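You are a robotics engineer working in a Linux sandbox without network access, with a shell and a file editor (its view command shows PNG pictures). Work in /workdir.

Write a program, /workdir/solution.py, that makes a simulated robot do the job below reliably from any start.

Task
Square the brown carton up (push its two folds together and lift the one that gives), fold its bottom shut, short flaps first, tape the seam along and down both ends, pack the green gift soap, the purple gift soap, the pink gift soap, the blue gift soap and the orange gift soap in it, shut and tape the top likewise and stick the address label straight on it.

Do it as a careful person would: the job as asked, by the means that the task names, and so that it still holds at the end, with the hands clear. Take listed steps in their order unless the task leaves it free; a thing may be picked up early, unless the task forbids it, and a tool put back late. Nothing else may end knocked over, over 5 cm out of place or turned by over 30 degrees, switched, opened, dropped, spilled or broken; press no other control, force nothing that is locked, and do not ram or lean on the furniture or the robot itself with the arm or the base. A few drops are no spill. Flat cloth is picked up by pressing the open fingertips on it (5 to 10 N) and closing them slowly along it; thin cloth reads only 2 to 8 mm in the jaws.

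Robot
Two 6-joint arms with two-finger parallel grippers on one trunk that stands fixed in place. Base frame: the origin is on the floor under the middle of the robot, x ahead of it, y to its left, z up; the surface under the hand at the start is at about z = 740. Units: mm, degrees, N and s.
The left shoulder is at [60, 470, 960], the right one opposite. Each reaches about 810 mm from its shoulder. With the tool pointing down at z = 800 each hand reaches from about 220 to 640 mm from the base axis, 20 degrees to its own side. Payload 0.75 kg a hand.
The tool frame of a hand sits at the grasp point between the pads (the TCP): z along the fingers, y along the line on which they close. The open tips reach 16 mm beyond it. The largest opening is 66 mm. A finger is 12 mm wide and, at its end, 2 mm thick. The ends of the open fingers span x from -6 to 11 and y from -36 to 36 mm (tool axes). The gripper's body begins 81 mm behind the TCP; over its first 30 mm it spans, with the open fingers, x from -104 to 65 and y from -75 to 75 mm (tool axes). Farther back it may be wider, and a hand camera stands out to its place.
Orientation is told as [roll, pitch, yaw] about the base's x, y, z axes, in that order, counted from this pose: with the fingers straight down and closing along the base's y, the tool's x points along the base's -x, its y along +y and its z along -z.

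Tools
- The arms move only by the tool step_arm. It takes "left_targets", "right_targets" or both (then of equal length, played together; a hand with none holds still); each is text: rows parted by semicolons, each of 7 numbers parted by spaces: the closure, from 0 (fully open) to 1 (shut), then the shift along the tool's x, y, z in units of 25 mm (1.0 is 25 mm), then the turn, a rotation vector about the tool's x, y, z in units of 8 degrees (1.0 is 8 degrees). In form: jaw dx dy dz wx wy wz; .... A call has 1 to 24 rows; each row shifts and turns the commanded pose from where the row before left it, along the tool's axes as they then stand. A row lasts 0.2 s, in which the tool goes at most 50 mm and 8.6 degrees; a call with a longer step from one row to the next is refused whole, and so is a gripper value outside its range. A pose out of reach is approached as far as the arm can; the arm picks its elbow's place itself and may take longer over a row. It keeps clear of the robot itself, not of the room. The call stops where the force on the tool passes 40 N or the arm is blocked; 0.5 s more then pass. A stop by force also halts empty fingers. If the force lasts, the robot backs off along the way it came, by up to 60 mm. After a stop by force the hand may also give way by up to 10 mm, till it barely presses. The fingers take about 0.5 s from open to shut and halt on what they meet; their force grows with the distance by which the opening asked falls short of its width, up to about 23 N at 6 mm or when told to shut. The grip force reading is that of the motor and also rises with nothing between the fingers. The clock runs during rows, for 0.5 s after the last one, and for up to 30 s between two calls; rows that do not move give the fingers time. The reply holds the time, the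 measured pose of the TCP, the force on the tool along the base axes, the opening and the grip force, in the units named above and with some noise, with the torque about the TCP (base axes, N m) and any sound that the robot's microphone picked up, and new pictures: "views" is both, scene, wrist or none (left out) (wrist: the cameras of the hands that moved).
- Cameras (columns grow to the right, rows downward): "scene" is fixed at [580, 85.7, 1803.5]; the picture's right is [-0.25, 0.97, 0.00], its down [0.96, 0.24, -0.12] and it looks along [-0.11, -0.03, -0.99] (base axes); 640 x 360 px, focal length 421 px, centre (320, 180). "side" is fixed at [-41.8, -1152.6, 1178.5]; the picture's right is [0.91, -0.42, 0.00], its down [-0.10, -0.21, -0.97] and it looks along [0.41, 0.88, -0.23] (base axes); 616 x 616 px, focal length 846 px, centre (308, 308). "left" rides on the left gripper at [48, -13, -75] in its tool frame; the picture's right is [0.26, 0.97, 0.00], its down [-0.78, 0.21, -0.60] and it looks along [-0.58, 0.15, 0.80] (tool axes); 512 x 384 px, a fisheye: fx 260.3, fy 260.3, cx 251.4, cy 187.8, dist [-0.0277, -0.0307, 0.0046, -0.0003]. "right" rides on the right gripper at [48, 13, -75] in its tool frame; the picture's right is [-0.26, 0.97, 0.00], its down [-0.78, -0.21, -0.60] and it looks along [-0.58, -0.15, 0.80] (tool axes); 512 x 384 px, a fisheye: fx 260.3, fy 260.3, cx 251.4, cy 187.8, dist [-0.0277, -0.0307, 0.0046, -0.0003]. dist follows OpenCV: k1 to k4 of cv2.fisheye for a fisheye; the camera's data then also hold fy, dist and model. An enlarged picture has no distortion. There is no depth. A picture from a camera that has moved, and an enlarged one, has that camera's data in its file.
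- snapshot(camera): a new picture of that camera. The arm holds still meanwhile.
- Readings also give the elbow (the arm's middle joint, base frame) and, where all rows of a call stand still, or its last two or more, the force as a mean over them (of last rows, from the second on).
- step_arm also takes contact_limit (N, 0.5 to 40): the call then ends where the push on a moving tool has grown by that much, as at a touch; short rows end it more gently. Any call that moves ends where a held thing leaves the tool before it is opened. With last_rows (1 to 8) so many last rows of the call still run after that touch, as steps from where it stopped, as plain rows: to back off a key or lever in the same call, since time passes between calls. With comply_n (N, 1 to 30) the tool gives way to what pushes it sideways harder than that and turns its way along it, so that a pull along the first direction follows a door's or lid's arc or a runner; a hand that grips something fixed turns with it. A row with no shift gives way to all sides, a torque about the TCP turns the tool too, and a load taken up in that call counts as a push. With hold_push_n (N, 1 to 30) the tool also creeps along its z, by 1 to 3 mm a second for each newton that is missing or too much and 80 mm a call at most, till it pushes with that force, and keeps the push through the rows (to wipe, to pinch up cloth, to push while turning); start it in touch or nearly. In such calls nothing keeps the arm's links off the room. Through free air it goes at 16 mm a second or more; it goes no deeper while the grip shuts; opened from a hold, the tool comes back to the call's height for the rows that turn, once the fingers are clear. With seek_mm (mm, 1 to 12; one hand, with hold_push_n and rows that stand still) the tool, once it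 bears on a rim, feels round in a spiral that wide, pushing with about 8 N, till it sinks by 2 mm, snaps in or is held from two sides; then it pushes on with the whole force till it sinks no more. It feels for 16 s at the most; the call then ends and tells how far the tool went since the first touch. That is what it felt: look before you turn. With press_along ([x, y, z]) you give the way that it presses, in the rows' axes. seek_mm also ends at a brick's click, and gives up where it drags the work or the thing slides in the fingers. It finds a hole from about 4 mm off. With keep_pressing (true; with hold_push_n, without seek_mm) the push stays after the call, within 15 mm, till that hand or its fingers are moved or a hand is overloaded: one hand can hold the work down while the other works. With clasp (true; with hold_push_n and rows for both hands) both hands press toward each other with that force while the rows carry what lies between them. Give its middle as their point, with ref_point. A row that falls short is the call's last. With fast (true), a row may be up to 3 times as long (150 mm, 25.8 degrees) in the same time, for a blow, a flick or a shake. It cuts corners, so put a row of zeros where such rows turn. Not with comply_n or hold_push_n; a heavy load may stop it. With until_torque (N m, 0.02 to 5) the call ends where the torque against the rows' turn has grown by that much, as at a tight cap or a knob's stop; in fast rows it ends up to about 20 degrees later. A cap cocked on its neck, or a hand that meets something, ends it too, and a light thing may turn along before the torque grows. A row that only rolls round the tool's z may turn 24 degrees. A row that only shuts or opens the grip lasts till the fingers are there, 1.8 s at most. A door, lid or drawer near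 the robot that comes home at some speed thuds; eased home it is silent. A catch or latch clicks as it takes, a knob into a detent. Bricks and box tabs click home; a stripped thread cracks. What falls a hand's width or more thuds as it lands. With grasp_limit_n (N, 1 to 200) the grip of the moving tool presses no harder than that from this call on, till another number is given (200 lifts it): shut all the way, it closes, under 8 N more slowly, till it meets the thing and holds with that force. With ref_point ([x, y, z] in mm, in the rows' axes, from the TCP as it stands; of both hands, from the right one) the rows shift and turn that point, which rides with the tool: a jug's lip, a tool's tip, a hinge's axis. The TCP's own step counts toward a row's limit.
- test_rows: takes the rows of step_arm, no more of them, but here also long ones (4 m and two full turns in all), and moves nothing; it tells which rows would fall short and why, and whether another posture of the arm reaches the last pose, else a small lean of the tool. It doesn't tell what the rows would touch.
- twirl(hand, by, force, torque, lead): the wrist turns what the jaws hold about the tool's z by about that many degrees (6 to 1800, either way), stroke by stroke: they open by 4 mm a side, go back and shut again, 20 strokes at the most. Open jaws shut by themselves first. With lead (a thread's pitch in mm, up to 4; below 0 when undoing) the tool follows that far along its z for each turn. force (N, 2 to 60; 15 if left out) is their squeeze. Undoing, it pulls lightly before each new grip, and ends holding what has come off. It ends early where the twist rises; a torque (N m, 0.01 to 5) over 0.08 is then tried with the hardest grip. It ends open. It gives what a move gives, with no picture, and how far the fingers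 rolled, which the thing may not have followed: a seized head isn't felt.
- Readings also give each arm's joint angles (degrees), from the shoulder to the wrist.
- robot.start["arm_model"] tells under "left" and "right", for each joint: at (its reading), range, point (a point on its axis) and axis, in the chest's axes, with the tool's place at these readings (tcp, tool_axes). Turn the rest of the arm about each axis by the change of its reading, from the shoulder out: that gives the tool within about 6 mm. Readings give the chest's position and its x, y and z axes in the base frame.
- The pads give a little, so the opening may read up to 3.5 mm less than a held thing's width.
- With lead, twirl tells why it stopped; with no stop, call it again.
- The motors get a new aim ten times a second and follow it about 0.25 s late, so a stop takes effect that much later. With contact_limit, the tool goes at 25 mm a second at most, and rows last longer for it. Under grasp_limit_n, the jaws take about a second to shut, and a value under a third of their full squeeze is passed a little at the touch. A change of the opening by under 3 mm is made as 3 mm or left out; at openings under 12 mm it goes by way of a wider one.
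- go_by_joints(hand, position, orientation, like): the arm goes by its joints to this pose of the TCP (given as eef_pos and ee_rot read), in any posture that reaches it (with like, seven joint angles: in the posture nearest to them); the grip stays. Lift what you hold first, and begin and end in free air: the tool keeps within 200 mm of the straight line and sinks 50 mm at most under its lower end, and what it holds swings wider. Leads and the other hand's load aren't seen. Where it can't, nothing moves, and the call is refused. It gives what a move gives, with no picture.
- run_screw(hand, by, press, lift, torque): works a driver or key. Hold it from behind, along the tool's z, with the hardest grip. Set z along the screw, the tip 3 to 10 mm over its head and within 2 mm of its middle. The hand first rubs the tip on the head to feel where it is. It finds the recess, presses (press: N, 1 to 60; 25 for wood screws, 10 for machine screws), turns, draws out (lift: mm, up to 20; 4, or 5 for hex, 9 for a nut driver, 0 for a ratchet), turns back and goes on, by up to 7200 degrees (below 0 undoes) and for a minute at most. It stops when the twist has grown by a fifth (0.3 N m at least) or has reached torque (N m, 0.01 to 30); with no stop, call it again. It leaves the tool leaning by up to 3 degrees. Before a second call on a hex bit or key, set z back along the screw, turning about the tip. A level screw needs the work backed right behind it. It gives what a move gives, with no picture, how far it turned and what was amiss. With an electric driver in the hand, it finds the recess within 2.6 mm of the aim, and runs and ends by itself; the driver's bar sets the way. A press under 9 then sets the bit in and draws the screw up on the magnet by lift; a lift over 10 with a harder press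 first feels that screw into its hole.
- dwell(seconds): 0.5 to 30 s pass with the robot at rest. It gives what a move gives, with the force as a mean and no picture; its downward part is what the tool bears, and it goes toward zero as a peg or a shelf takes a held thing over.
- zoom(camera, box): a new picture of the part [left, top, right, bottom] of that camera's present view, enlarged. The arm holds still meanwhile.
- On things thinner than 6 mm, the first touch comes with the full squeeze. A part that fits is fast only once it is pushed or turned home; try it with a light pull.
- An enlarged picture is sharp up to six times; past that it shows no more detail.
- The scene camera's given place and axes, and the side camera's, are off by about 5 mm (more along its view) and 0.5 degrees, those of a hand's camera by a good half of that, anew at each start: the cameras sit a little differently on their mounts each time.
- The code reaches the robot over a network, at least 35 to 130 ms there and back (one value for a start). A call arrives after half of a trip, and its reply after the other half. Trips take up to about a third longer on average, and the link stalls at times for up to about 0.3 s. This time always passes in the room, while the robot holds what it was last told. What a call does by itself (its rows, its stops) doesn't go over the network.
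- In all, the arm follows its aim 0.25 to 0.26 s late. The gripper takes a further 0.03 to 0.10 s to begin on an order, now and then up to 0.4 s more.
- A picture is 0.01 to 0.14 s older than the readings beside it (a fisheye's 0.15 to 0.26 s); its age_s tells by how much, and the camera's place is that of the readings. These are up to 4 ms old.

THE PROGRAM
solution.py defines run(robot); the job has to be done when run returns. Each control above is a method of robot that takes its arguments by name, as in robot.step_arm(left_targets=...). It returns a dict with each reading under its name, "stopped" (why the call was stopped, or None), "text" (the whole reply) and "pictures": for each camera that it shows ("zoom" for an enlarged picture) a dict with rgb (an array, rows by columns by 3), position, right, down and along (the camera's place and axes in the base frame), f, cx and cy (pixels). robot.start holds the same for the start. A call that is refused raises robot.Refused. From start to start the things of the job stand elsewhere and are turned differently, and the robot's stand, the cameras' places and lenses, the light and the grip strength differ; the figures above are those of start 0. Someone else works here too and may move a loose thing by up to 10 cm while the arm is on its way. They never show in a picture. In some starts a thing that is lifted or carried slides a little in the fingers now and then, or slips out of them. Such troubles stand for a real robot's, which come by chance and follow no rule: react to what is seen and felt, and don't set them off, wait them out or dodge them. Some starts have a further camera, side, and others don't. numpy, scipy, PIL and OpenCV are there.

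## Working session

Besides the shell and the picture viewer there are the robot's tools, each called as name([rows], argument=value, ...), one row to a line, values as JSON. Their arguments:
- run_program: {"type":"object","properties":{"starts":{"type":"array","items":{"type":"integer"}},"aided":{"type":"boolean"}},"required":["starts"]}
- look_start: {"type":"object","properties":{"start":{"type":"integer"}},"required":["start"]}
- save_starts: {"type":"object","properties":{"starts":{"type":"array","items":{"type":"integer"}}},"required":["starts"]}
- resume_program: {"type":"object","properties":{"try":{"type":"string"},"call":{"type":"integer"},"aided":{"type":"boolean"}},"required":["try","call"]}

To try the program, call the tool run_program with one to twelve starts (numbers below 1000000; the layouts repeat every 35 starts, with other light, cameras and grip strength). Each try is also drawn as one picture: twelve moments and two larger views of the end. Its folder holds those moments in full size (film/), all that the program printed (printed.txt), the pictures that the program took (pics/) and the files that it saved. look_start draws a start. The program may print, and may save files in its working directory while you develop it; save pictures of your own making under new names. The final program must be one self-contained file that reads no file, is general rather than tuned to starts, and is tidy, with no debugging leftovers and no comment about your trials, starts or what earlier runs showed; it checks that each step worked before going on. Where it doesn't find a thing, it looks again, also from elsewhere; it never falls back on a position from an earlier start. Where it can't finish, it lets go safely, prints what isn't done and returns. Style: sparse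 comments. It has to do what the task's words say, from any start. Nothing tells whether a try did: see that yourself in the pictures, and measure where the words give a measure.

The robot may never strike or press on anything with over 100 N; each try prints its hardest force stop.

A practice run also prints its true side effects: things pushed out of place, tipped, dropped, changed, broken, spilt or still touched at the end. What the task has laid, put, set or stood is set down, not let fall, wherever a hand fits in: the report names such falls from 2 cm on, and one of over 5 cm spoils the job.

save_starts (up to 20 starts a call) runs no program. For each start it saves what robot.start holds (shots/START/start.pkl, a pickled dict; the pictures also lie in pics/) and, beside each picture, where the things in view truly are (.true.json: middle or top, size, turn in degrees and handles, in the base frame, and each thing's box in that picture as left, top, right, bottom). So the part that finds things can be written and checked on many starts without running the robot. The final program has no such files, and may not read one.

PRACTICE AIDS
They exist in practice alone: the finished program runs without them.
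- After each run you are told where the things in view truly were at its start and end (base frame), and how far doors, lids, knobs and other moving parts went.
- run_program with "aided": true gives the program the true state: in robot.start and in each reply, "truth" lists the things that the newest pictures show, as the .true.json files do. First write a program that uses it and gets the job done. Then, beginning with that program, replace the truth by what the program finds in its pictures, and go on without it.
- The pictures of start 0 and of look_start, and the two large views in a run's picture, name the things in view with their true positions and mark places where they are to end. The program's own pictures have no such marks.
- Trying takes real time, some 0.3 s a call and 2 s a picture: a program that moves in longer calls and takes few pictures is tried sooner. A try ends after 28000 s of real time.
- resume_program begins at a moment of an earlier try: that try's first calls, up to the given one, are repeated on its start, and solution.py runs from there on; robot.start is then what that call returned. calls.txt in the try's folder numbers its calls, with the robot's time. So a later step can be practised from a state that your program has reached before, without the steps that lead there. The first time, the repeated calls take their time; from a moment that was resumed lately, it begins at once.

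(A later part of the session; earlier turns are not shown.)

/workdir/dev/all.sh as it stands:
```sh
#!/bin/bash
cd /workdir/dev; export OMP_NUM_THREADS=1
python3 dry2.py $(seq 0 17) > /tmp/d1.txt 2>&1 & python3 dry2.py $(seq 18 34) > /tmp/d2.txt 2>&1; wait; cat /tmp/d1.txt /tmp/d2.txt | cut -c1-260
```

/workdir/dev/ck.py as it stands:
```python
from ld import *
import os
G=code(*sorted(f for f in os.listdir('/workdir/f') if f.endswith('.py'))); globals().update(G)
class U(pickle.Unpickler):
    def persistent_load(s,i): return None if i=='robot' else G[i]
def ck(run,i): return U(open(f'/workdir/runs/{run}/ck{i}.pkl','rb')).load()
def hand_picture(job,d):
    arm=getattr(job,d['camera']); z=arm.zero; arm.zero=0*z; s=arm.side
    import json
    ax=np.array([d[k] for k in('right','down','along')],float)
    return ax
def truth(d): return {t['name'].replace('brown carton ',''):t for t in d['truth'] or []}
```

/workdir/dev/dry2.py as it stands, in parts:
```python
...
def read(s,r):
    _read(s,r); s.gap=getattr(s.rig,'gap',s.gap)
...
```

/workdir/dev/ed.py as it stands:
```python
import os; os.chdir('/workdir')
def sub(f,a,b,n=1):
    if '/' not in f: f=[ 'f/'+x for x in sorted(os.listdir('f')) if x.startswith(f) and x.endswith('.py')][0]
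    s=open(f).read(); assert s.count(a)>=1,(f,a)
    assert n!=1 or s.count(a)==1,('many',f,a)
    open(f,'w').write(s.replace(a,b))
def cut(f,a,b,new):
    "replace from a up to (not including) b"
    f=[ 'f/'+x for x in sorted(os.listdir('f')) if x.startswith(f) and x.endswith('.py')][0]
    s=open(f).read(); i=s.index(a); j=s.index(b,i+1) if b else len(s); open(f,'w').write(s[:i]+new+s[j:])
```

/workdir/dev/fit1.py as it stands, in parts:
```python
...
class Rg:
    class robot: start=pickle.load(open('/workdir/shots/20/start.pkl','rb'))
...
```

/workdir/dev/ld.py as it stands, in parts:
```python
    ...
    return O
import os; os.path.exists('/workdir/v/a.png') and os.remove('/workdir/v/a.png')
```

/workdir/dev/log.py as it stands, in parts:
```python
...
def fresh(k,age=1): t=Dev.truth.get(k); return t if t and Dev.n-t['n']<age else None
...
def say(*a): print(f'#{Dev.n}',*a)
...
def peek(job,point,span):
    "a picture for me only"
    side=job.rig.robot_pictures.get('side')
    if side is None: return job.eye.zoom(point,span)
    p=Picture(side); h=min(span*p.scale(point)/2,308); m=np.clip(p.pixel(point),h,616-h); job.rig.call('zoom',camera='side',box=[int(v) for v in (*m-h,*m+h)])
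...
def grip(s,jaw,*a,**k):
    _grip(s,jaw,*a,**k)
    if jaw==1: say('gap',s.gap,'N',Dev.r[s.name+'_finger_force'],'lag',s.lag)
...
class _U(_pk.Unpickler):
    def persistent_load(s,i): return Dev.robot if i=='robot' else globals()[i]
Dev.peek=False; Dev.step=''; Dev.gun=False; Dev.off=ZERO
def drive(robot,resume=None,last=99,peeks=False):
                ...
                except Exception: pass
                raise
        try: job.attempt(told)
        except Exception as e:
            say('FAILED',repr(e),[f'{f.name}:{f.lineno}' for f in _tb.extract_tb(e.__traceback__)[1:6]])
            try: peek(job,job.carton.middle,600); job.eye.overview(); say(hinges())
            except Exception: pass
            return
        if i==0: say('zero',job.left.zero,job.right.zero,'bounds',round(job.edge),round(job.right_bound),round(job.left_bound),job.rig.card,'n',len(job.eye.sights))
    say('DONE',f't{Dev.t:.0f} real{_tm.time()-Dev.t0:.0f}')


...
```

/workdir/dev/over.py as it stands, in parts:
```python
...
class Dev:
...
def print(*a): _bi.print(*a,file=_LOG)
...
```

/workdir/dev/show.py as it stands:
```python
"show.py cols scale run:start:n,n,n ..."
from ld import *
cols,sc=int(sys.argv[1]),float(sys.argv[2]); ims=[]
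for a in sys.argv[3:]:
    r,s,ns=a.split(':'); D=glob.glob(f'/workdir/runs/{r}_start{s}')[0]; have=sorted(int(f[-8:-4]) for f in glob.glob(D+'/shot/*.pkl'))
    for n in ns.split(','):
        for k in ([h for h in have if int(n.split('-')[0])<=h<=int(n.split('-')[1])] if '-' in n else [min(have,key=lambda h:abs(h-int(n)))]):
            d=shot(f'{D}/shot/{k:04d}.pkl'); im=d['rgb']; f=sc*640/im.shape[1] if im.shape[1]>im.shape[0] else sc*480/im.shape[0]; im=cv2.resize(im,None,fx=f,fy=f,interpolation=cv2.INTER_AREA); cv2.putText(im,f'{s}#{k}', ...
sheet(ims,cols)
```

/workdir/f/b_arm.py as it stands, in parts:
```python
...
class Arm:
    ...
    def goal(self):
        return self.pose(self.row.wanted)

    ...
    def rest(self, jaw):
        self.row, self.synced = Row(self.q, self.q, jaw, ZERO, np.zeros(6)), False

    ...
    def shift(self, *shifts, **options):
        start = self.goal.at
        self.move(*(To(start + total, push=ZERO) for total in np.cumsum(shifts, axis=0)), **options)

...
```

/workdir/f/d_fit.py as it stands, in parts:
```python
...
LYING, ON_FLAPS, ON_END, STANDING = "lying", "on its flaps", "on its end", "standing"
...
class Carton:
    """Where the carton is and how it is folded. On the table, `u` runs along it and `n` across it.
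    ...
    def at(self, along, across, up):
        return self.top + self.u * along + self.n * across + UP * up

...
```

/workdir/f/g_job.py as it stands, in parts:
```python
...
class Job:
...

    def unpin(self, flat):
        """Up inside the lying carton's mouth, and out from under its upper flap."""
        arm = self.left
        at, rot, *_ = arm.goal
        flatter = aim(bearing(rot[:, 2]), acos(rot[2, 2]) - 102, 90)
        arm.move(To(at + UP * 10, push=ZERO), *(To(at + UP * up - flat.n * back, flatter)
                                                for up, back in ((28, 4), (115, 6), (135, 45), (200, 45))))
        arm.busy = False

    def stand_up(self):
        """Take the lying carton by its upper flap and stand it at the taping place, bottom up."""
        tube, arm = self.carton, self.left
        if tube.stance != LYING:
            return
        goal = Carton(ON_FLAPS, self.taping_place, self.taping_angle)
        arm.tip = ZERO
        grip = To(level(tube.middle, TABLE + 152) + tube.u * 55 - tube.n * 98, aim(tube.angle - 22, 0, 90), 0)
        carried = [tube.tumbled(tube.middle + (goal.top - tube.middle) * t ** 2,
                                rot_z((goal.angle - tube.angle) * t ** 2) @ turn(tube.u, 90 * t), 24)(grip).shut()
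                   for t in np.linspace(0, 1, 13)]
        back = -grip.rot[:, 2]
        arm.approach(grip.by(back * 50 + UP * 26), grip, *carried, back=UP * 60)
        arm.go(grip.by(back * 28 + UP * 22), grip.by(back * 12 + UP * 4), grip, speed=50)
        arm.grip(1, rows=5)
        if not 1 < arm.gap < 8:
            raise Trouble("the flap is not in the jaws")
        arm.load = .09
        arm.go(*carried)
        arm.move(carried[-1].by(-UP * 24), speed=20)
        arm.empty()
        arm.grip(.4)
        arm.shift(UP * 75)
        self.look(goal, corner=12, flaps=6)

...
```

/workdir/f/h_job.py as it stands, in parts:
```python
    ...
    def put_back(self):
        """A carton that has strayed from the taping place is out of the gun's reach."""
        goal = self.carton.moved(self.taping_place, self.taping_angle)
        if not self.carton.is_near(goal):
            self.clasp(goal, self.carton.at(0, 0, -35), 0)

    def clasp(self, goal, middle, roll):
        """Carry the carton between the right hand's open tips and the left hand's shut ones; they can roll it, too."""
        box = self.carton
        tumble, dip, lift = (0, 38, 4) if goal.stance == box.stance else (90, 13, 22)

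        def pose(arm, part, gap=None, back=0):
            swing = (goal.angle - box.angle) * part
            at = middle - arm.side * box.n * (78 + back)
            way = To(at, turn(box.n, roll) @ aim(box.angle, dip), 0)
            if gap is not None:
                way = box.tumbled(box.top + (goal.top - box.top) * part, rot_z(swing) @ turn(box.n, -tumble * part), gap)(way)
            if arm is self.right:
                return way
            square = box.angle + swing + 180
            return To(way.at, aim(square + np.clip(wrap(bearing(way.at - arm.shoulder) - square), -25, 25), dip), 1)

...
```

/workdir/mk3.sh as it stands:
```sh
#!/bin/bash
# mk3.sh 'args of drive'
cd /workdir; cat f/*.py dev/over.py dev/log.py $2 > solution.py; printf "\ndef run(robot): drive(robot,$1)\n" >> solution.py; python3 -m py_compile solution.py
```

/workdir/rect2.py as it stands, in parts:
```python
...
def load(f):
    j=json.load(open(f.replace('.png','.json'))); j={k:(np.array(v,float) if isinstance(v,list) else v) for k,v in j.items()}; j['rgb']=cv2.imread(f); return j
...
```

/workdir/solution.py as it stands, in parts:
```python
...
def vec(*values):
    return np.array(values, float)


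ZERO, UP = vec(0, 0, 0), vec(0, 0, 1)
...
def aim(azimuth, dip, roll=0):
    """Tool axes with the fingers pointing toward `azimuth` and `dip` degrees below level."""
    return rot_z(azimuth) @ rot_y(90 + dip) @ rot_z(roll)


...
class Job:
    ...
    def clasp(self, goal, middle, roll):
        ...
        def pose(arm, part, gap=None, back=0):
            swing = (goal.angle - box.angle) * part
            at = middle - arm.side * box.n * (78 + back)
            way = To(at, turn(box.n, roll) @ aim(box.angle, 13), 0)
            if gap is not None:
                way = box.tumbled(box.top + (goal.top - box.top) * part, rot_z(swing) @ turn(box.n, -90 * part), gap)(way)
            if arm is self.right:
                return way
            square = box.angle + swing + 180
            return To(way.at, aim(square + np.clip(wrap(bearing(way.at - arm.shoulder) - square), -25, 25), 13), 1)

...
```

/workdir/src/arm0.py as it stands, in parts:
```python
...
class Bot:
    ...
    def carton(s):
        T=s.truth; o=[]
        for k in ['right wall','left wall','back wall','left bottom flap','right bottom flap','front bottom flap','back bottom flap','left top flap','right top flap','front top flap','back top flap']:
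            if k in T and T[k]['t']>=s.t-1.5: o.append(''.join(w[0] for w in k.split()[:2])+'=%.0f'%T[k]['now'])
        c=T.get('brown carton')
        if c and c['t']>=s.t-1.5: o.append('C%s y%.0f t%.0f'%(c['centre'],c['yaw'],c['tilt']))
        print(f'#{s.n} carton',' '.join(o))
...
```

```bash
cd /workdir && sed -i "s/import os; os.path.exists('\/workdir\/v\/a.png') and os.remove('\/workdir\/v\/a.png')/import pathlib; pathlib.Path('\/workdir\/v\/a.png').unlink(missing_ok=True)/" dev/ld.py; for f in runs/12[468]_start*/log.txt; do echo -n "${f:5:12} "; grep -B1 -A1 "lift dip" $f | tail -3 | sed -E 's/(lift dip[0-9]+ [^ ]+).*/\1/; s/w\? b.*//; s/NOTE left hand out of reach, approached as far as the arm can//; s/felt right.*/felt/' | cut -c1-110 | tr '\n' ' '; echo; done | cut -c1-230
```

```text
124_start103 #124 felt #142 lift dip41 9/0.6 #145 look lying [482 179  -1  94   0   0   0   0] moved [1 0 0] true-est [ 4.2 -0.4  0.3] w93 b[2 0 -0 -1] t[? 
124_start35/ #124 FORCE r 28 [-12. -21.  13.] [52. 40. 76. 47. 33. 21.] ['square', 'lift_fold_', 'lift_fold'] #128 lift dip42 15/6.3 #131 look lying [442  70  -5  90   0   0   0   0] moved [-31   3  -5] true-est [23.5 -1.4 29. ]  
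124_start44/ #110 felt #127 lift dip43 15/2.7 #130 look lying [446  52  -1  87   0   0   0   0] moved [-33  -5   1] true-est [-13.3   7.3  -0. ]  
124_start50/ #122 FORCE r 31 [-13. -22.  18.] [47. 33. 90. 59. 33. 11.] ['square', 'lift_fold_', 'lift_fold'] #126 lift dip45 16/6.8 #129 look lying [466  23   1  92   0   0   0   0] moved [0 7 0] true-est [-2.9 -1.7  0.1] w92 b[2
124_start51/ #112 FORCE r 28 [-10. -22.  14.] [56. 47. 64. 42. 37. 29.] ['square', 'lift_fold_', 'lift_fold'] #116 lift dip46 14/4.7 #119 look lying [452 124   2  92   0   0   0   0] moved [0 3 0] true-est [-0.5 -1.6  0.2]  
124_start54/ #111 FORCE r 28 [-11. -22.  14.] [57. 53. 56. 46. 29. 32.] ['square', 'lift_fold_', 'lift_fold'] #115 lift dip41 14/7.9 #118 look lying [443 177  -1  86   0   0   0   0] moved [-30  11   0] true-est [14.2 -6.4 26.5] w
124_start60/ #111 FORCE r 30 [-10. -27.  -8.] [45. 26. 91. 25. 46. 28.] ['square', 'lift_fold_', 'lift_fold'] #120 lift dip48 13/5.7 #123 look lying [454 118   4  98   0   0   0   0] moved [4 1 4] true-est [2.2 2.7 1. ] w93 b[1 0 
124_start63/ #109 felt #125 lift dip43 13/5.0 #128 look lying [394 -26  -8  88   0   0   0   0] moved [-75   3  -8] true-est [48.1  3.6 28.5]  
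124_start66/ #110 felt #127 lift dip44 14/3.2 #130 look lying [471 112  -1  86   0   0   0   0] moved [ -1 -19   0] true-est [ 2.2  5.6 -1.4] w78 b[0 1 -0 - 
124_start69/ #319 FORCE r 9 [8. 3. 1.] [35. 20. 98. 34. 49. 19.] ['square', 'lift_fold_', 'lift_fold'] #319 lift dip53 13/8.5 #319 TROUBLE stopped in row 6 (right hand): the arm was blocked; the commanded pose is now the measured 
124_start97/ #117 FORCE r 32 [-12. -22.  20.] [ 44.  26. 102.  68.  32.  -0.] ['square', 'lift_fold_', 'lift_fold'] #121 lift dip47 14/7.2 #124 look lying [450 -26   0  92   0   0   0   0] moved [-1  6  0] true-est [-2.3  3.   0.1
124_start99/ #332 FORCE r 8 [ 7.  4. -0.] [ 31.  17. 104.  31.  50.   8.] ['square', 'lift_fold_', 'lift_fold'] #332 lift dip53 14/4.6 #332 TROUBLE stopped in row 5 (right hand): the arm was blocked; the commanded pose is now the 
126_start35/ #120 FORCE r 32 [-14. -24.  17.] [52. 41. 75. 46. 33. 23.] ['square', 'lift_fold_', 'lift_fold'] #124 lift dip42 14/6.7 #127 look lying [475  72  -1  93   0   0   0   0] moved [0 0 0] true-est [ 3.  -1.2  0.2]  
126_start36/ #127 FORCE r 28 [-12. -20.  16.] [47. 30. 96. 56. 33.  4.] ['square', 'lift_fold_', 'lift_fold'] #131 lift dip43 16/5.6 #134 look lying [424 -14   3  87   0   0   0   0] moved [-37  -8   3] true-est [ 2.1 -9.2  0.5] w
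126_start37/ #119 felt #137 lift dip42 13/4.2 #140 look lying [385  36   0  88   0   0   0   0] moved [-88 -30   1] true-est [76.8 35.4 59.5] w92 b[2 0 -2 1 
126_start38/ #128 FORCE r 37 [-14. -28.  20.] [53. 42. 72. 46. 32. 30.] ['square', 'lift_fold_', 'lift_fold'] #132 lift dip42 15/5.7 #135 look lying [461 108  -3  87   0   0   0   0] moved [ 4 18  0] true-est [-2.1 -7.3  0. ]  
126_start45/ #125 FORCE r 29 [-12. -20.  17.] [42. 29. 97. 64. 35.  0.] ['square', 'lift_fold_', 'lift_fold'] #129 lift dip43 16/5.5 #132 look lying [439 -31   2  88   0   0   0   0] moved [-35  -5   3] true-est [-4.8 -2.   0.5]  
126_start47/ #126 FORCE r 31 [-13. -22.  18.] [46. 31. 93. 57. 33.  2.] ['square', 'lift_fold_', 'lift_fold'] #130 lift dip43 12/1.7 #133 look lying [389  -5  -8  90   0   0   0   0] moved [-82   0  -8] true-est [49.8  1.2 28.5] w
126_start48/ #132 FORCE r 34 [-16. -23.  20.] [43. 31. 94. 66. 33.  8.] ['square', 'lift_fold_', 'lift_fold'] #136 lift dip43 17/7.9 #139 look lying [477  -7  -2  92   0   0   0   0] moved [2 4 0] true-est [-4.   4.7  0.1]  
126_start63/ #111 felt #129 lift dip43 14/5.8 #132 look lying [396 -26  -7  88   0   0   0   0] moved [-73   5  -7] true-est [47.1  0.1 28.5]  
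126_start67/ #121 FORCE r 31 [-13. -24.  15.] [56. 40. 78. 44. 26. 35.] ['square', 'lift_fold_', 'lift_fold'] #125 lift dip48 13/6.7 #128 look lying [443  86  -7  91   0   0   0   0] moved [1 3 0] true-est [-0.   1.3  0.1]  
126_start69/ #374 : row 6 (row 6: the arm would meet the robot's body; short by 15.0 mm and 0.0 degrees) #374 lift dip51 15/7.9 #378 look lying [444 192   5  11   7  -7   0   1] moved [ 15 121  -4] true-est [ 2.5 -4.4 -1.2]  
126_start97/ #125 FORCE r 34 [-14. -23.  21.] [ 44.  26. 103.  68.  31.   0.] ['square', 'lift_fold_', 'lift_fold'] #129 lift dip43 15/7.4 #133 look lying [367 -25  -6  91   0   0   0   0] moved [-83   6  -6] true-est [45.9  1.9 2
126_start99/ #172 : row 6 (row 6: the arm would meet the robot's body; short by 4.0 mm and 0.0 degrees) #172 lift dip46 14/4.5 #176 look lying [441  20   8  80   0   0   0   0] moved [ 1 -3  0] true-est [-1.9 -6.   0.2]  
128_start39/ #114 felt #130 lift dip42 12/4.9 #133 look lying [480 121   0  93   0   0   0   0] moved [4 4 1] true-est [-1.2 -0.4  0.3] w93 b[2 0 -0 -0] t[- 
128_start40/ #111 felt #129 lift dip42 14/5.7 #132 look lying [478  80  -1  92   0   0   0   0] moved [2 5 1] true-est [6.3 1.1 0.1]  
128_start43/ #128 felt #146 lift dip41 14/3.4 #147 NOTE heard: thud 
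128_start46/ #117 FORCE r 29 [-12. -23.  13.] [56. 48. 62. 38. 34. 37.] ['square', 'lift_fold_', 'lift_fold'] #121 lift dip42 12/7.2 #124 look lying [472 136   0  85   0   0   0   0] moved [ 0 24  1] true-est [ 0.2 -4.7  0.1] w93 
128_start49/ #141 FORCE r 28 [-11. -23.  12.] [54. 47. 63. 41. 38. 31.] ['square', 'lift_fold_', 'lift_fold'] #145 lift dip42 15/4.0 #148 look lying [429 127 -12  85   0   0   0   0] moved [-47  19 -12] true-est [27.3 -5.8 25.6]  
128_start52/ #122 felt #140 lift dip41 12/3.7 #143 look lying [474 148   0  85   0   0   0   0] moved [ 1 21  0] true-est [-0.8 -8.4  0.1]  
128_start53/ #125 FORCE r 28 [-11. -21.  15.] [51. 40. 77. 50. 33. 18.] ['square', 'lift_fold_', 'lift_fold'] #129 lift dip45 14/7.2 #132 look lying [457  73  -1  96   0   0   0   0] moved [ 0 -3  0] true-est [5.9 0.2 0.6] w92 b[2
128_start56/ #117 FORCE r 32 [-14. -25.  14.] [54. 43. 70. 43. 36. 26.] ['square', 'lift_fold_', 'lift_fold'] #121 lift dip42 14/8.0 #124 look lying [470  92   0  91   0   0   0   0] moved [-1  5  0] true-est [ 0.  -1.1  0. ] w93 
128_start58/ #124 FORCE r 29 [-12. -23.  12.] [56. 47. 62. 37. 38. 39.] ['square', 'lift_fold_', 'lift_fold'] #128 lift dip42 14/4.9 #131 look lying [442 105  -2  90   0   0   0   0] moved [-32  -5  -1] true-est [14.4  3.9 28. ]  
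128_start63/ #123 FORCE r 29 [-12. -19.  17.] [44. 28. 99. 63. 33. -5.] ['square', 'lift_fold_', 'lift_fold'] #127 lift dip43 15/5.8 #130 look lying [399 -27  -7  88   0   0   0   0] moved [-70   4  -7] true-est [44.9  3.  28. ]  
128_start69/ #153 NOTE stops so far: 1, the hardest at 40 N #153 lift dip43 18/6.2 #154 NOTE stops so far: 1, the hardest at 40 N 
128_start99/ #365 FORCE r 28 [-10. -20.  17.] [48. 33. 91. 57. 39. -0.] ['square', 'lift_fold_', 'lift_fold'] #369 lift dip45 10/5.4 #373 look lying [446  28   7  93   0   0   0   0] moved [2 3 0] true-est [-2.5 -3.5  0.2]  
```

```bash
cd /workdir/dev && sed -n 124,132p ../runs/128_start63/calls.txt | cut -c1-150; python3 - <<'EOF'
from ck import *
for run,n in (('128_start63',130),('126_start37',140),('128_start56',124)):
    s=pickle.load(open(f'/workdir/runs/{run}/shot/{n:04d}.pkl','rb'))
    print(run,{k:(t['centre'],t.get('tilt')) for k,t in truth(s).items() if 'wall' in k or 'flap' in k or 'carton' in k})
EOF
python3 show.py 3 .6 128:63:130 126:37:140 128:56:124
```

```text
124 205.2 s dwell
125 208.2 s step_arm
126 209.6 s step_arm
127 212.2 s step_arm
128 217.6 s step_arm
129 220.8 s step_arm
130 220.8 s zoom
131 232.8 s step_arm
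132 234.8 s step_arm
128_start63 {'brown carton': ([403.0, -29.0, 742.0], 0)}
126_start37 {}
128_start56 {'brown carton': ([470.0, 89.0, 742.0], 0)}
```

View /workdir/v/a.png

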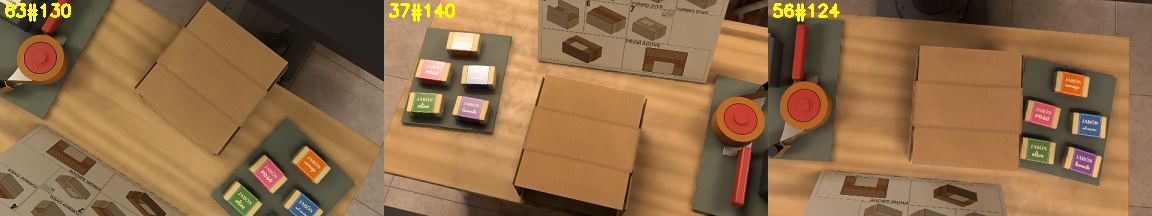

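```bash
cd /workdir/dev && python3 - <<'EOF'
from ck import *
for run in '128_start63 126_start47 126_start97 128_start58 128_start49 128_start43 126_start37 124_start54 124_start35'.split():
    n,off,job=ck(run,2); s=job.rig.robot_pictures.get('side'); print(run,n,s and s['position'])
EOF
sed -n 120,131p ../runs/128_start58/calls.txt | tr '\n' ';'; echo;  sed -n 120,131p ../runs/126_start47/calls.txt | tr '\n' ';'
```

```text
128_start63 130 [ 179.8  751.6 1145.8]
126_start47 133 [ 174.6 -931.5 1219.6]
126_start97 133 [ 184.3  764.  1187. ]
128_start58 131 [ -32.9 1130.8 1366.5]
128_start49 148 [ -68.9  788.8 1230.9]
128_start43 149 [ 225.8  862.8 1290. ]
126_start37 140 [ 262.7 -902.9 1156.7]
124_start54 118 [ -57.9 1152.5 1369.8]
124_start35 131 [   28.  -1192.1  1119.7]
120 190.4 s step_arm;121 192.2 s step_arm;122 194.1 s step_arm;123 196.1 s step_arm;124 197.5 s step_arm;125 210.2 s dwell;126 213.2 s step_arm;127 214.6 s step_arm;128 217.2 s step_arm;129 222.7 s step_arm;130 224.4 s step_arm;131 224.6 s zoom;
120 188.1 s step_arm;121 189.9 s step_arm;122 191.7 s step_arm;123 193.5 s step_arm;124 195.3 s step_arm;125 197.1 s step_arm;126 198.5 s step_arm;127 211.1 s dwell;128 214.1 s step_arm;129 215.5 s step_arm;130 218.1 s step_arm;131 223.6 s step_arm;
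```

```bash
cd /workdir && cat > dev/ov_ret.py <<'EOF'
def drive(robot,**k):
    import glob
    Dev.robot=robot; Dev.troubles=0
    Dev.n,Dev.off,job=_U(open(glob.glob("/workdir/runs/128_start63/ck1.pkl")[0],'rb')).load(); Dev.job=job
    for a in job.rig.arms: a.read(robot.start)
    job.left.rest(1); job.right.rest(0); arm=job.left
    flat=job.carton=job.rig.carton=Carton(LYING,(469,-31),0,90)
    def pk(): peek(job,flat.at(0,-90,90),420); say(arm.at.round(),{k:t['centre'] for k,t in Dev.truth.items() if fresh(k,2) and ('wall' in k or 'carton' in k)})
    pk(); arm.shift(UP*25-flat.n*4); pk()
    for i in range(4): arm.shift(UP*20-flat.n*7.5); pk()
EOF
./mk3.sh "" dev/ov_ret.py
```

```text
(no output)
```

resume_program(try="128_start63", call=126, aided=true)

```text
start 63: the program ran to its end; ended at 215 s after 11 calls; force stops 0; side effects: parcel front bottom is still touched; picture: runs/129_start63/film.png
truly, at the start (base frame, mm): brown carton middle [466.0, -42.0, 742.0], turned -102.0 degrees; green gift soap middle [588.0, 173.0, 764.0], turned 80.0 degrees; brown carton inside top [427.0, -34.0, 818.0], turned -102.0 degrees; purple gift soap middle [613.0, 280.0, 764.0], turned 73.0 degrees; pink gift soap middle [505.0, 193.0, 764.0], turned 75.0 degrees; blue gift soap middle [531.0, 300.0, 764.0], turned 82.0 degrees; orange gift soap middle [435.0, 266.0, 764.0], turned 79.0 degrees; address label middle [438.0, -535.0, 824.0], turned -87.0 degrees; brown carton front bottom flap middle [384.0, -24.0, 742.0], turned to 0.0 degrees (shut 90.0, open 0.0); brown carton left bottom flap middle [396.0, 9.0, 748.0], turned to 0.0 degrees (shut 90.0, open 0.0); brown carton back bottom flap middle [352.0, -171.0, 751.0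], turned to 0.0 degrees (shut 90.0, open 0.0); brown carton left wall middle [474.0, -8.0, 748.0], turned to 2.0 degrees (shut 90.0, open 0.0); brown carton back wall middle [434.0, -189.0, 751.0], turned to 178.0 degrees (shut 90.0, open 0.0); brown carton right bottom flap middle [348.0, -206.0, 744.0], turned to -0.0 degrees (shut 90.0, open 0.0); brown carton left top flap middle [552.0, -25.0, 748.0], turned to 0.0 degrees (shut 90.0, open 0.0); brown carton front top flap middle [548.0, -60.0, 742.0], turned to 0.0 degrees (shut 90.0, open 0.0)
truly, at the end (base frame, mm): brown carton middle [433.0, -15.0, 788.0], turned -88.0 degrees; green gift soap middle [588.0, 173.0, 764.0], turned 80.0 degrees; brown carton inside top [424.0, -13.0, 874.0], turned -88.0 degrees; purple gift soap middle [613.0, 280.0, 764.0], turned 73.0 degrees; pink gift soap middle [505.0, 193.0, 764.0], turned 75.0 degrees; blue gift soap middle [531.0, 300.0, 764.0], turned 82.0 degrees; orange gift soap middle [435.0, 266.0, 764.0], turned 79.0 degrees; address label middle [438.0, -535.0, 824.0], turned -87.0 degrees; brown carton front bottom flap middle [354.0, -18.0, 818.0], turned to -1.6 degrees (shut 90.0, open 0.0); brown carton right bottom flap middle [391.0, -123.0, 892.0], turned to 1.5 degrees (shut 90.0, open 0.0); brown carton right wall middle [465.0, -122.0, 863.0], turned to 91.4 degrees (shut 90.0, open 0.0); brown carton back bottom flap middle [411.0, -7.0, 962.0], turned to -0.7 degrees (shut 90.0, open 0.0); brown carton left bottom flap middle [382.0, 99.0, 886.0], turned to 0.4 degrees (shut 90.0, open 0.0); brown carton back wall middle [489.0, -5.0, 931.0], turned to 88.6 degrees (shut 90.0, open 0.0); brown carton left wall middle [456.0, 102.0, 856.0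], turned to 91.4 degrees (shut 90.0, open 0.0); brown carton front top flap middle [511.0, -13.0, 758.0], turned to 1.3 degrees (shut 90.0, open 0.0)
truly, parts that move: brown carton front bottom flap turns from 90 (shut) to 0 (open) degrees: 0 at the start, -3.3 to 0.9 on the way, -1.6 at the end; brown carton left bottom flap turns from 90 (shut) to 0 (open) degrees: 0 at the start, 0 to 0.4 on the way, 0.4 at the end; brown carton back bottom flap turns from 90 (shut) to 0 (open) degrees: 0 at the start, -0.7 to 0 on the way, -0.7 at the end; brown carton left wall turns from 90 (shut) to 0 (open) degrees: 2 at the start, 2 to 135 on the way, 91.4 at the end; brown carton back wall turns from 90 (shut) to 0 (open) degrees: 178 at the start, 45 to 178 on the way, 88.6 at the end; brown carton right bottom flap turns from 90 (shut) to 0 (open) degrees: -0 at the start, -0 to 6.8 on the way, 1.5 at the end; brown carton left top flap turns from 90 (shut) to 0 (open) degrees: 0 at the start, 0 to 0 on the way, 0 at the end; brown carton front top flap turns from 90 (shut) to 0 (open) degrees: 0 at the start, 0 to 1.5 on the way, 1.3 at the end
```

```bash
cd /workdir/dev; cat ../runs/129_start63/log.txt | cut -c1-220; python3 show.py 3 .7 129:63:1-400
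```

```text
#47 [358. -49. 746.] {'brown carton': [476.0, -26.0, 742.0], 'right wall': [477.0, -134.0, 819.0], 'back wall': [476.0, -19.0, 895.0], 'left wall': [475.0, 90.0, 819.0]}
#49 [352. -41. 754.] {'brown carton': [469.0, -15.0, 745.0], 'right wall': [475.0, -124.0, 822.0], 'back wall': [474.0, -10.0, 898.0], 'left wall': [468.0, 99.0, 821.0]}
#51 [346. -40. 774.] {'brown carton': [462.0, -14.0, 755.0], 'right wall': [475.0, -123.0, 833.0], 'back wall': [480.0, -7.0, 908.0], 'left wall': [467.0, 101.0, 830.0]}
#53 [339. -41. 794.] {'brown carton': [454.0, -15.0, 765.0], 'right wall': [472.0, -123.0, 842.0], 'back wall': [483.0, -8.0, 916.0], 'left wall': [465.0, 100.0, 839.0]}
#55 [331. -40. 813.] {'brown carton': [443.0, -15.0, 775.0], 'right wall': [468.0, -123.0, 850.0], 'back wall': [486.0, -8.0, 923.0], 'left wall': [461.0, 100.0, 848.0]}
#57 [323. -41. 834.] {'brown carton': [433.0, -15.0, 788.0], 'right wall': [466.0, -122.0, 863.0], 'back wall': [489.0, -5.0, 931.0], 'left wall': [456.0, 102.0, 856.0]}
```

View /workdir/v/a.png

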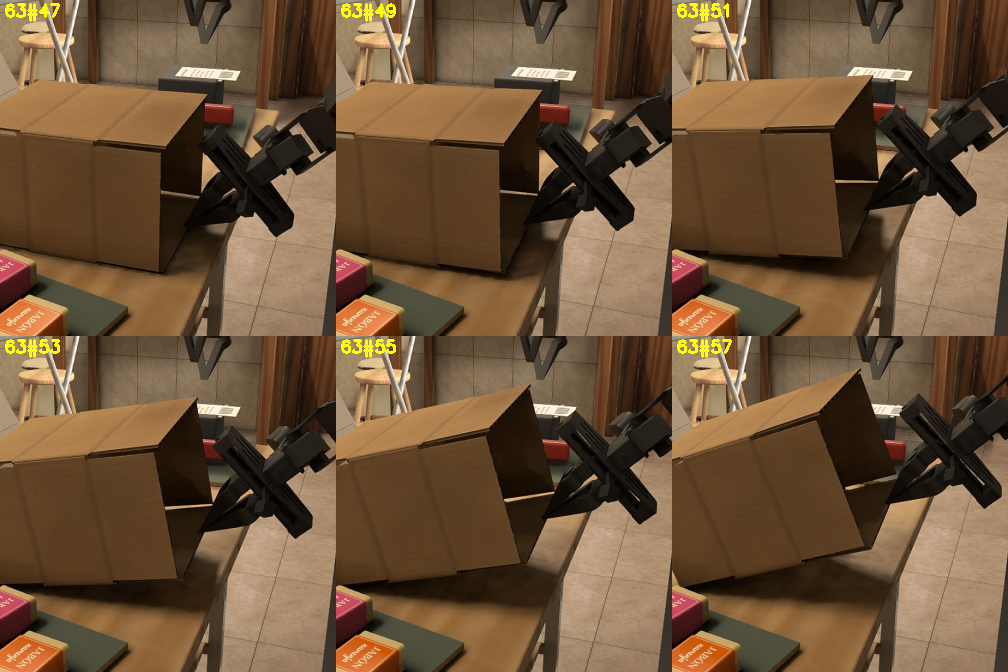

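```bash
cd /workdir/dev && cat > /tmp/e4.py <<'EOF'
import sys; sys.path.insert(0,'/workdir/dev')
from ed import *
cut('g','    def unpin','    def stand_up','''    def unpin(self, flat):
        """The flap's edge may have wedged itself between the fingertips."""
        arm = self.left
        arm.shift(UP * 7, speed=40)
        arm.grip(.78)
        arm.shift(UP * 10 - flat.n * 5, UP * 35 - flat.n * 5, UP * 70 - flat.n * 25)
        arm.busy = False

''')
EOF
python3 /tmp/e4.py; grep -n "clasp" ../f/*.py | cut -c1-150; STRAY=1 S=clasp python3 dry2.py -q 7 | cut -c1-150 | head -24
```

```text
../f/h_job.py:5:            self.clasp(Carton(ON_END, self.turning_place + vec(0, 30, 0), 90), self.carton.middle - self.carton.u * 15, 0)
../f/h_job.py:7:            self.clasp(Carton(STANDING, self.turning_place, 90), self.carton.middle - self.carton.u * 24, 90)
../f/h_job.py:13:            self.clasp(goal, self.carton.at(0, 0, -35), 0)
../f/h_job.py:15:    def clasp(self, goal, middle, roll):
(-40,-3,13)clasp l [ 34.  12. 107.  64.  45. -95.] 392
clasp l [  34.   22.  112.   79.   40. -116.] 399
clasp r [ -3. -31. 127. -22.  14.   4.] 392
clasp r [  48.   -8.  132. -110.  -16.   98.] 392
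clasp r [ 48.   7. 138. -46. -21.  32.] 399
clasp l [  37.   23.  111.   80.   38. -115.] r [ 50.   9. 134. -46. -19.  33.] 1611
clasp l [  38.   23.  110.   81.   37. -114.] r [ 50.  10. 132. -47. -19.  34.] 1613
clasp l [  32.   35.   89.   64.   54. -108.] r [ 55.  13. 128.   0. -13.  -0.] 1614
clasp l [  29.   35.   88.   63.   57. -108.] r [ 55.   9. 132.   0. -14.  -0.] 1615
clasp l [ 27.  27.  80.  55.  67. -93.] r [ 55.  -9. 128.  -0.   8.   0.] 1616
clasp l [-50. -45. 122.  55.  67. -93.] r [-50. -45. 122.  -0.   8.   0.] 17
clasp l [-25. -18. 110.  -6.  14. -25.] 392
clasp l [ 24.  37.  87. -94. -72.  59.] 392
clasp l [ 24.  47.  86. -90. -71.  48.] 399
clasp r [-10. -25. 130. -11.  14. -77.] 392
clasp r [ 51.   5. 143.  -5. -45.   3.] 392
clasp r [ 51.  26. 142.  -4. -65.   1.] 399
clasp l [ 26.  47.  87. -88. -70.  47.] r [ 52.  27. 138.  -4. -62.   1.] 1611
clasp l [ 27.  47.  88. -87. -69.  47.] r [ 52.  27. 136.  -3. -61.   1.] 1613
clasp l [ 24.  26. 140. -45. -67.  10.] r [ 45.  45. 107. -35. -67. -75.] 1614
clasp l [ 19.  24. 142. -49. -67.  11.] r [ 43.  43. 112. -37. -69. -75.] 1615
clasp l [ 15.  -0. 142. -65. -56.  35.] r [ 41.  24. 117. -43. -60. -65.] 1616
clasp l [-50. -45. 122. -65. -56.  35.] r [-50. -45. 122. -43. -60. -65.] 17
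clasp l [ 16.  10. 138. -60. -58.  28.] 392
```

```bash
cd /workdir/dev && cat > /tmp/e5.py <<'EOF'
import sys; sys.path.insert(0,'/workdir/dev')
from ed import *
sub('h','tumble, dip, lift = (0, 38, 4) if goal.stance == box.stance else (90, 13, 22)','tumble, lift = (0, 4) if goal.stance == box.stance else (90, 22)')
sub('h','aim(box.angle, dip), 0)','aim(box.angle, 13), 0)')
sub('h','-25, 25), dip), 1)','-25, 25), 13), 1)')
sub('h','self.carton.at(0, 0, -35), 0)','self.carton.at(0, 0, -24), 0)')
EOF
python3 /tmp/e5.py; STRAY=1 ./all.sh | sed 's/| near.*lay_label[0-9]*//'
```

```text
(-40,-3,13)(25,31,13)0 t1168 clasp.r:deck-12 |  
(-15,37,-2)(19,-35,-3)1 t1187 clasp.r:deck-47 take_label.r:deck-6 lay_label.r:deck-18 |  
(-38,-12,-13)(1,-40,1)2 t1148 clasp.r:deck-31 lay_label.r:deck-4 |  
(-19,35,8)(-13,38,-1)3 t1137 pin.l:deck-10 clasp.r:deck-47 lay_label.r:deck-1 |  
(27,30,-3)(12,38,-7)4 t1140 clasp.r:deck-41 |  
(0,-40,-6)(-40,4,13)5 t1149 clasp.r:deck-11 |  
(39,-10,6)(-39,-10,-6)6 t1174 clasp.r:deck-86 |  
(21,34,13)(-40,-4,-11)7 t1132 clasp.r:deck-99 |  
(-29,-28,8)(-30,-26,12)8 t1139 clasp.r:deck-22 |  
(39,10,1)(-39,10,-12)9 t1154 clasp.r:deck-98 |  
(-25,-31,10)(-33,-22,-7)10 t1175 clasp.r:deck-101 lay_label.r:deck-7 |  
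(21,-34,0)(-40,-3,7)11 t1145 clasp.r:deck-20 |  
(24,32,9)(-16,-37,8)12 t1172 clasp.r:deck-38 lay_label.r:deck-7 |  
(14,37,8)(14,37,-12)13 t1174 clasp.r:deck-69 lay_label.r:deck-7 |  
(25,-32,10)(29,-28,-1)14 t1148 clasp.r:deck-5 |  
(-6,40,-14)(-24,-32,6)15 t1173 pin.l:deck-2 clasp.r:deck-54 lay_label.r:deck-23 |  
(20,-34,-6)(9,39,4)16 t1136 pin.l:deck-2 clasp.r:deck-32 take_label.r:deck-1 lay_label.r:deck-15 |  
(14,-38,13)(23,32,-0)17 t1135 clasp.r:deck-17 |  
(-40,-3,13)(25,31,13)18 t1144 clasp.r:deck-31 take_label.r:deck-4 lay_label.r:deck-5 |  
(-15,37,-2)(19,-35,-3)19 t1137  |  
(-38,-12,-13)(1,-40,1)20 t1148 clasp.r:deck-32 lay_label.r:deck-4 |  
(-19,35,8)(-13,38,-1)21 t1143 clasp.r:deck-49 lay_label.r:deck-1 |  
(27,30,-3)(12,38,-7)22 t1146 clasp.r:deck-24 |  
(0,-40,-6)(-40,4,13)23 t1140 clasp.r:deck-22 |  
(39,-10,6)(-39,-10,-6)24 t1148 clasp.r:deck-97 take_label.r:deck-17 lay_label.r:deck-6 |  
(21,34,13)(-40,-4,-11)25 t1141 pin.l:deck-2 clasp.r:deck-121 lay_label.r:deck-16 |  
(-29,-28,8)(-30,-26,12)26 t1141 clasp.r:deck-10 |  
(39,10,1)(-39,10,-12)27 t1174 pin.l:deck-10 clasp.r:deck-137 lay_label.r:deck-23 |  
(-25,-31,10)(-33,-22,-7)28 t1179 .r:m3 clasp.r:m3,deck-83 put_gun.r:m2 take_label.r:m3 |  
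(21,-34,0)(-40,-3,7)29 t1172 pin.l:deck-35 unpin.l:deck-23 clasp.r:deck-66 take_label.r:deck-13 lay_label.r:deck-23 |  
(24,32,9)(-16,-37,8)30 t1147 pin.l:deck-2 clasp.r:deck-40 lay_label.r:deck-18 |  
(14,37,8)(14,37,-12)31 t1140 clasp.r:deck-54 pack.l:card-25 |  
(25,-32,10)(29,-28,-1)32 t1161 pin.l:deck-5 clasp.r:deck-37 take_label.r:deck-12 lay_label.r:deck-17 |  
(-6,40,-14)(-24,-32,6)33 t1139  |  
(20,-34,-6)(9,39,4)34 t1178 pin.l:deck-2 clasp.r:deck-32 lay_label.r:deck-4 |  
```

```bash
cd /workdir/dev && cat > /tmp/e5.py <<'EOF'
import sys; sys.path.insert(0,'/workdir/dev')
from ed import *
sub('h','tumble, lift = (0, 4) if goal.stance == box.stance else (90, 22)','tumble, dip, lift = (0, 63, 3) if goal.stance == box.stance else (90, 13, 22)')
sub('h','aim(box.angle, 13), 0)','aim(box.angle, dip), 0)')
sub('h','-25, 25), 13), 1)','-25, 25), dip), 1)')
EOF
python3 /tmp/e5.py; STRAY=1 ./all.sh | sed 's/| near.*lay_label[0-9]*//; s/ \(take\|lay\)_label.r:deck-[0-9]*//g' | paste - - - | cut -c1-250
```

```text
(-40,-3,13)(25,31,13)0 t1166  |  	(-15,37,-2)(19,-35,-3)1 t1187 |  	(-38,-12,-13)(1,-40,1)2 t1148 |  
(-19,35,8)(-13,38,-1)3 t1135 pin.l:deck-10 |  	(27,30,-3)(12,38,-7)4 t1137  |  	(0,-40,-6)(-40,4,13)5 t1148  |  
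(39,-10,6)(-39,-10,-6)6 t1175  |  	(21,34,13)(-40,-4,-11)7 t1128  |  	(-29,-28,8)(-30,-26,12)8 t1135  |  
(39,10,1)(-39,10,-12)9 t1156  |  	(-25,-31,10)(-33,-22,-7)10 t1175 |  	(21,-34,0)(-40,-3,7)11 t1143  |  
(24,32,9)(-16,-37,8)12 t1170 |  	(14,37,8)(14,37,-12)13 t1174 |  	(25,-32,10)(29,-28,-1)14 t1147  |  
(-6,40,-14)(-24,-32,6)15 t1173 pin.l:deck-2 |  	(20,-34,-6)(9,39,4)16 t1134 pin.l:deck-2 |  	(14,-38,13)(23,32,-0)17 t1131  |  
(-40,-3,13)(25,31,13)18 t1142 |  	(-15,37,-2)(19,-35,-3)19 t1131  |  	(-38,-12,-13)(1,-40,1)20 t1148 |  
(-19,35,8)(-13,38,-1)21 t1141 |  	(27,30,-3)(12,38,-7)22 t1145  |  	(0,-40,-6)(-40,4,13)23 t1137  |  
(39,-10,6)(-39,-10,-6)24 t1146 |  	(21,34,13)(-40,-4,-11)25 t1138 pin.l:deck-2 |  	(-29,-28,8)(-30,-26,12)26 t1134  |  
(39,10,1)(-39,10,-12)27 t1174 pin.l:deck-10 |  	(-25,-31,10)(-33,-22,-7)28 t1179 .r:m3 clasp.r:m3 put_gun.r:m2 take_label.r:m3 |  	(21,-34,0)(-40,-3,7)29 t1172 pin.l:deck-35 unpin.l:deck-23 |  
(24,32,9)(-16,-37,8)30 t1144 pin.l:deck-2 |  	(14,37,8)(14,37,-12)31 t1137 pack.l:card-25 |  	(25,-32,10)(29,-28,-1)32 t1158 pin.l:deck-5 |  
(-6,40,-14)(-24,-32,6)33 t1133  |  	(20,-34,-6)(9,39,4)34 t1179 pin.l:deck-2 |  	
```

```bash
cd /workdir && python3 - <<'EOF'
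import sys; sys.path.insert(0,'/workdir/dev')
from ed import *
sub('dev/log.py',"        if i==0: say('zero'","        Dev.after(i,job)\n        if i==0: say('zero'")
sub('dev/log.py',"Dev.peek=False; Dev.step=''","Dev.after=lambda i,job:None; Dev.start=int(_os.getcwd().split('_start')[1]); Dev.peek=False; Dev.step=''")
EOF
cat > dev/ov_pb.py <<'EOF'
def _after(i,job):
    if i==18 and Dev.start in (39,43,46,52,55) or i==4 and Dev.start in (57,58,59):
        p,a=job.taping_place,job.taping_angle
        try:
            say('-- stray'); job.taping_place,job.taping_angle=p+vec(10,35,0),a+12; job.put_back()
            job.taping_place,job.taping_angle=p,a; job.put_back()
        except Trouble as e: say('-- stray trouble',e)
        job.taping_place,job.taping_angle=p,a
Dev.after=_after
EOF
./mk3.sh "" dev/ov_pb.py; mkdir -p bak/130; cp f/*.py bak/130/; cat dev/tr.sh dev/tl.sh
```

```text
#!/bin/bash
# tr.sh run : troubles and endings
for d in /workdir/runs/$1_start*; do echo "--- ${d##*_}"; grep -E "TROUBLE|FAILED|DONE|STOP|taped|ends|label|Error" $d/log.txt | grep -v "== " | cut -c1-${2:-190} | sed 's/np.float64//g; s/array//g' | awk '{k=$2 $3 $4 $5 $6; if(c[k]++<2)print}'; done
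#!/bin/bash
# tl.sh run start from-step [lines] : compact log
grep -A${4:-400} "== $3 " /workdir/runs/$1_start$2/log.txt | grep -v "stops so far" | sed 's/np.float64//g; s/array//g; s/\. / /g; s/\.\]/]/g; s/\[ */[/g; s/  */ /g; s/gun goal/G/; s/NOTE heard://; s/ lean / /; s/ swing / /; s/ read / /; s/out of reach, approached as far as the arm can//' | cut -c1-150
```

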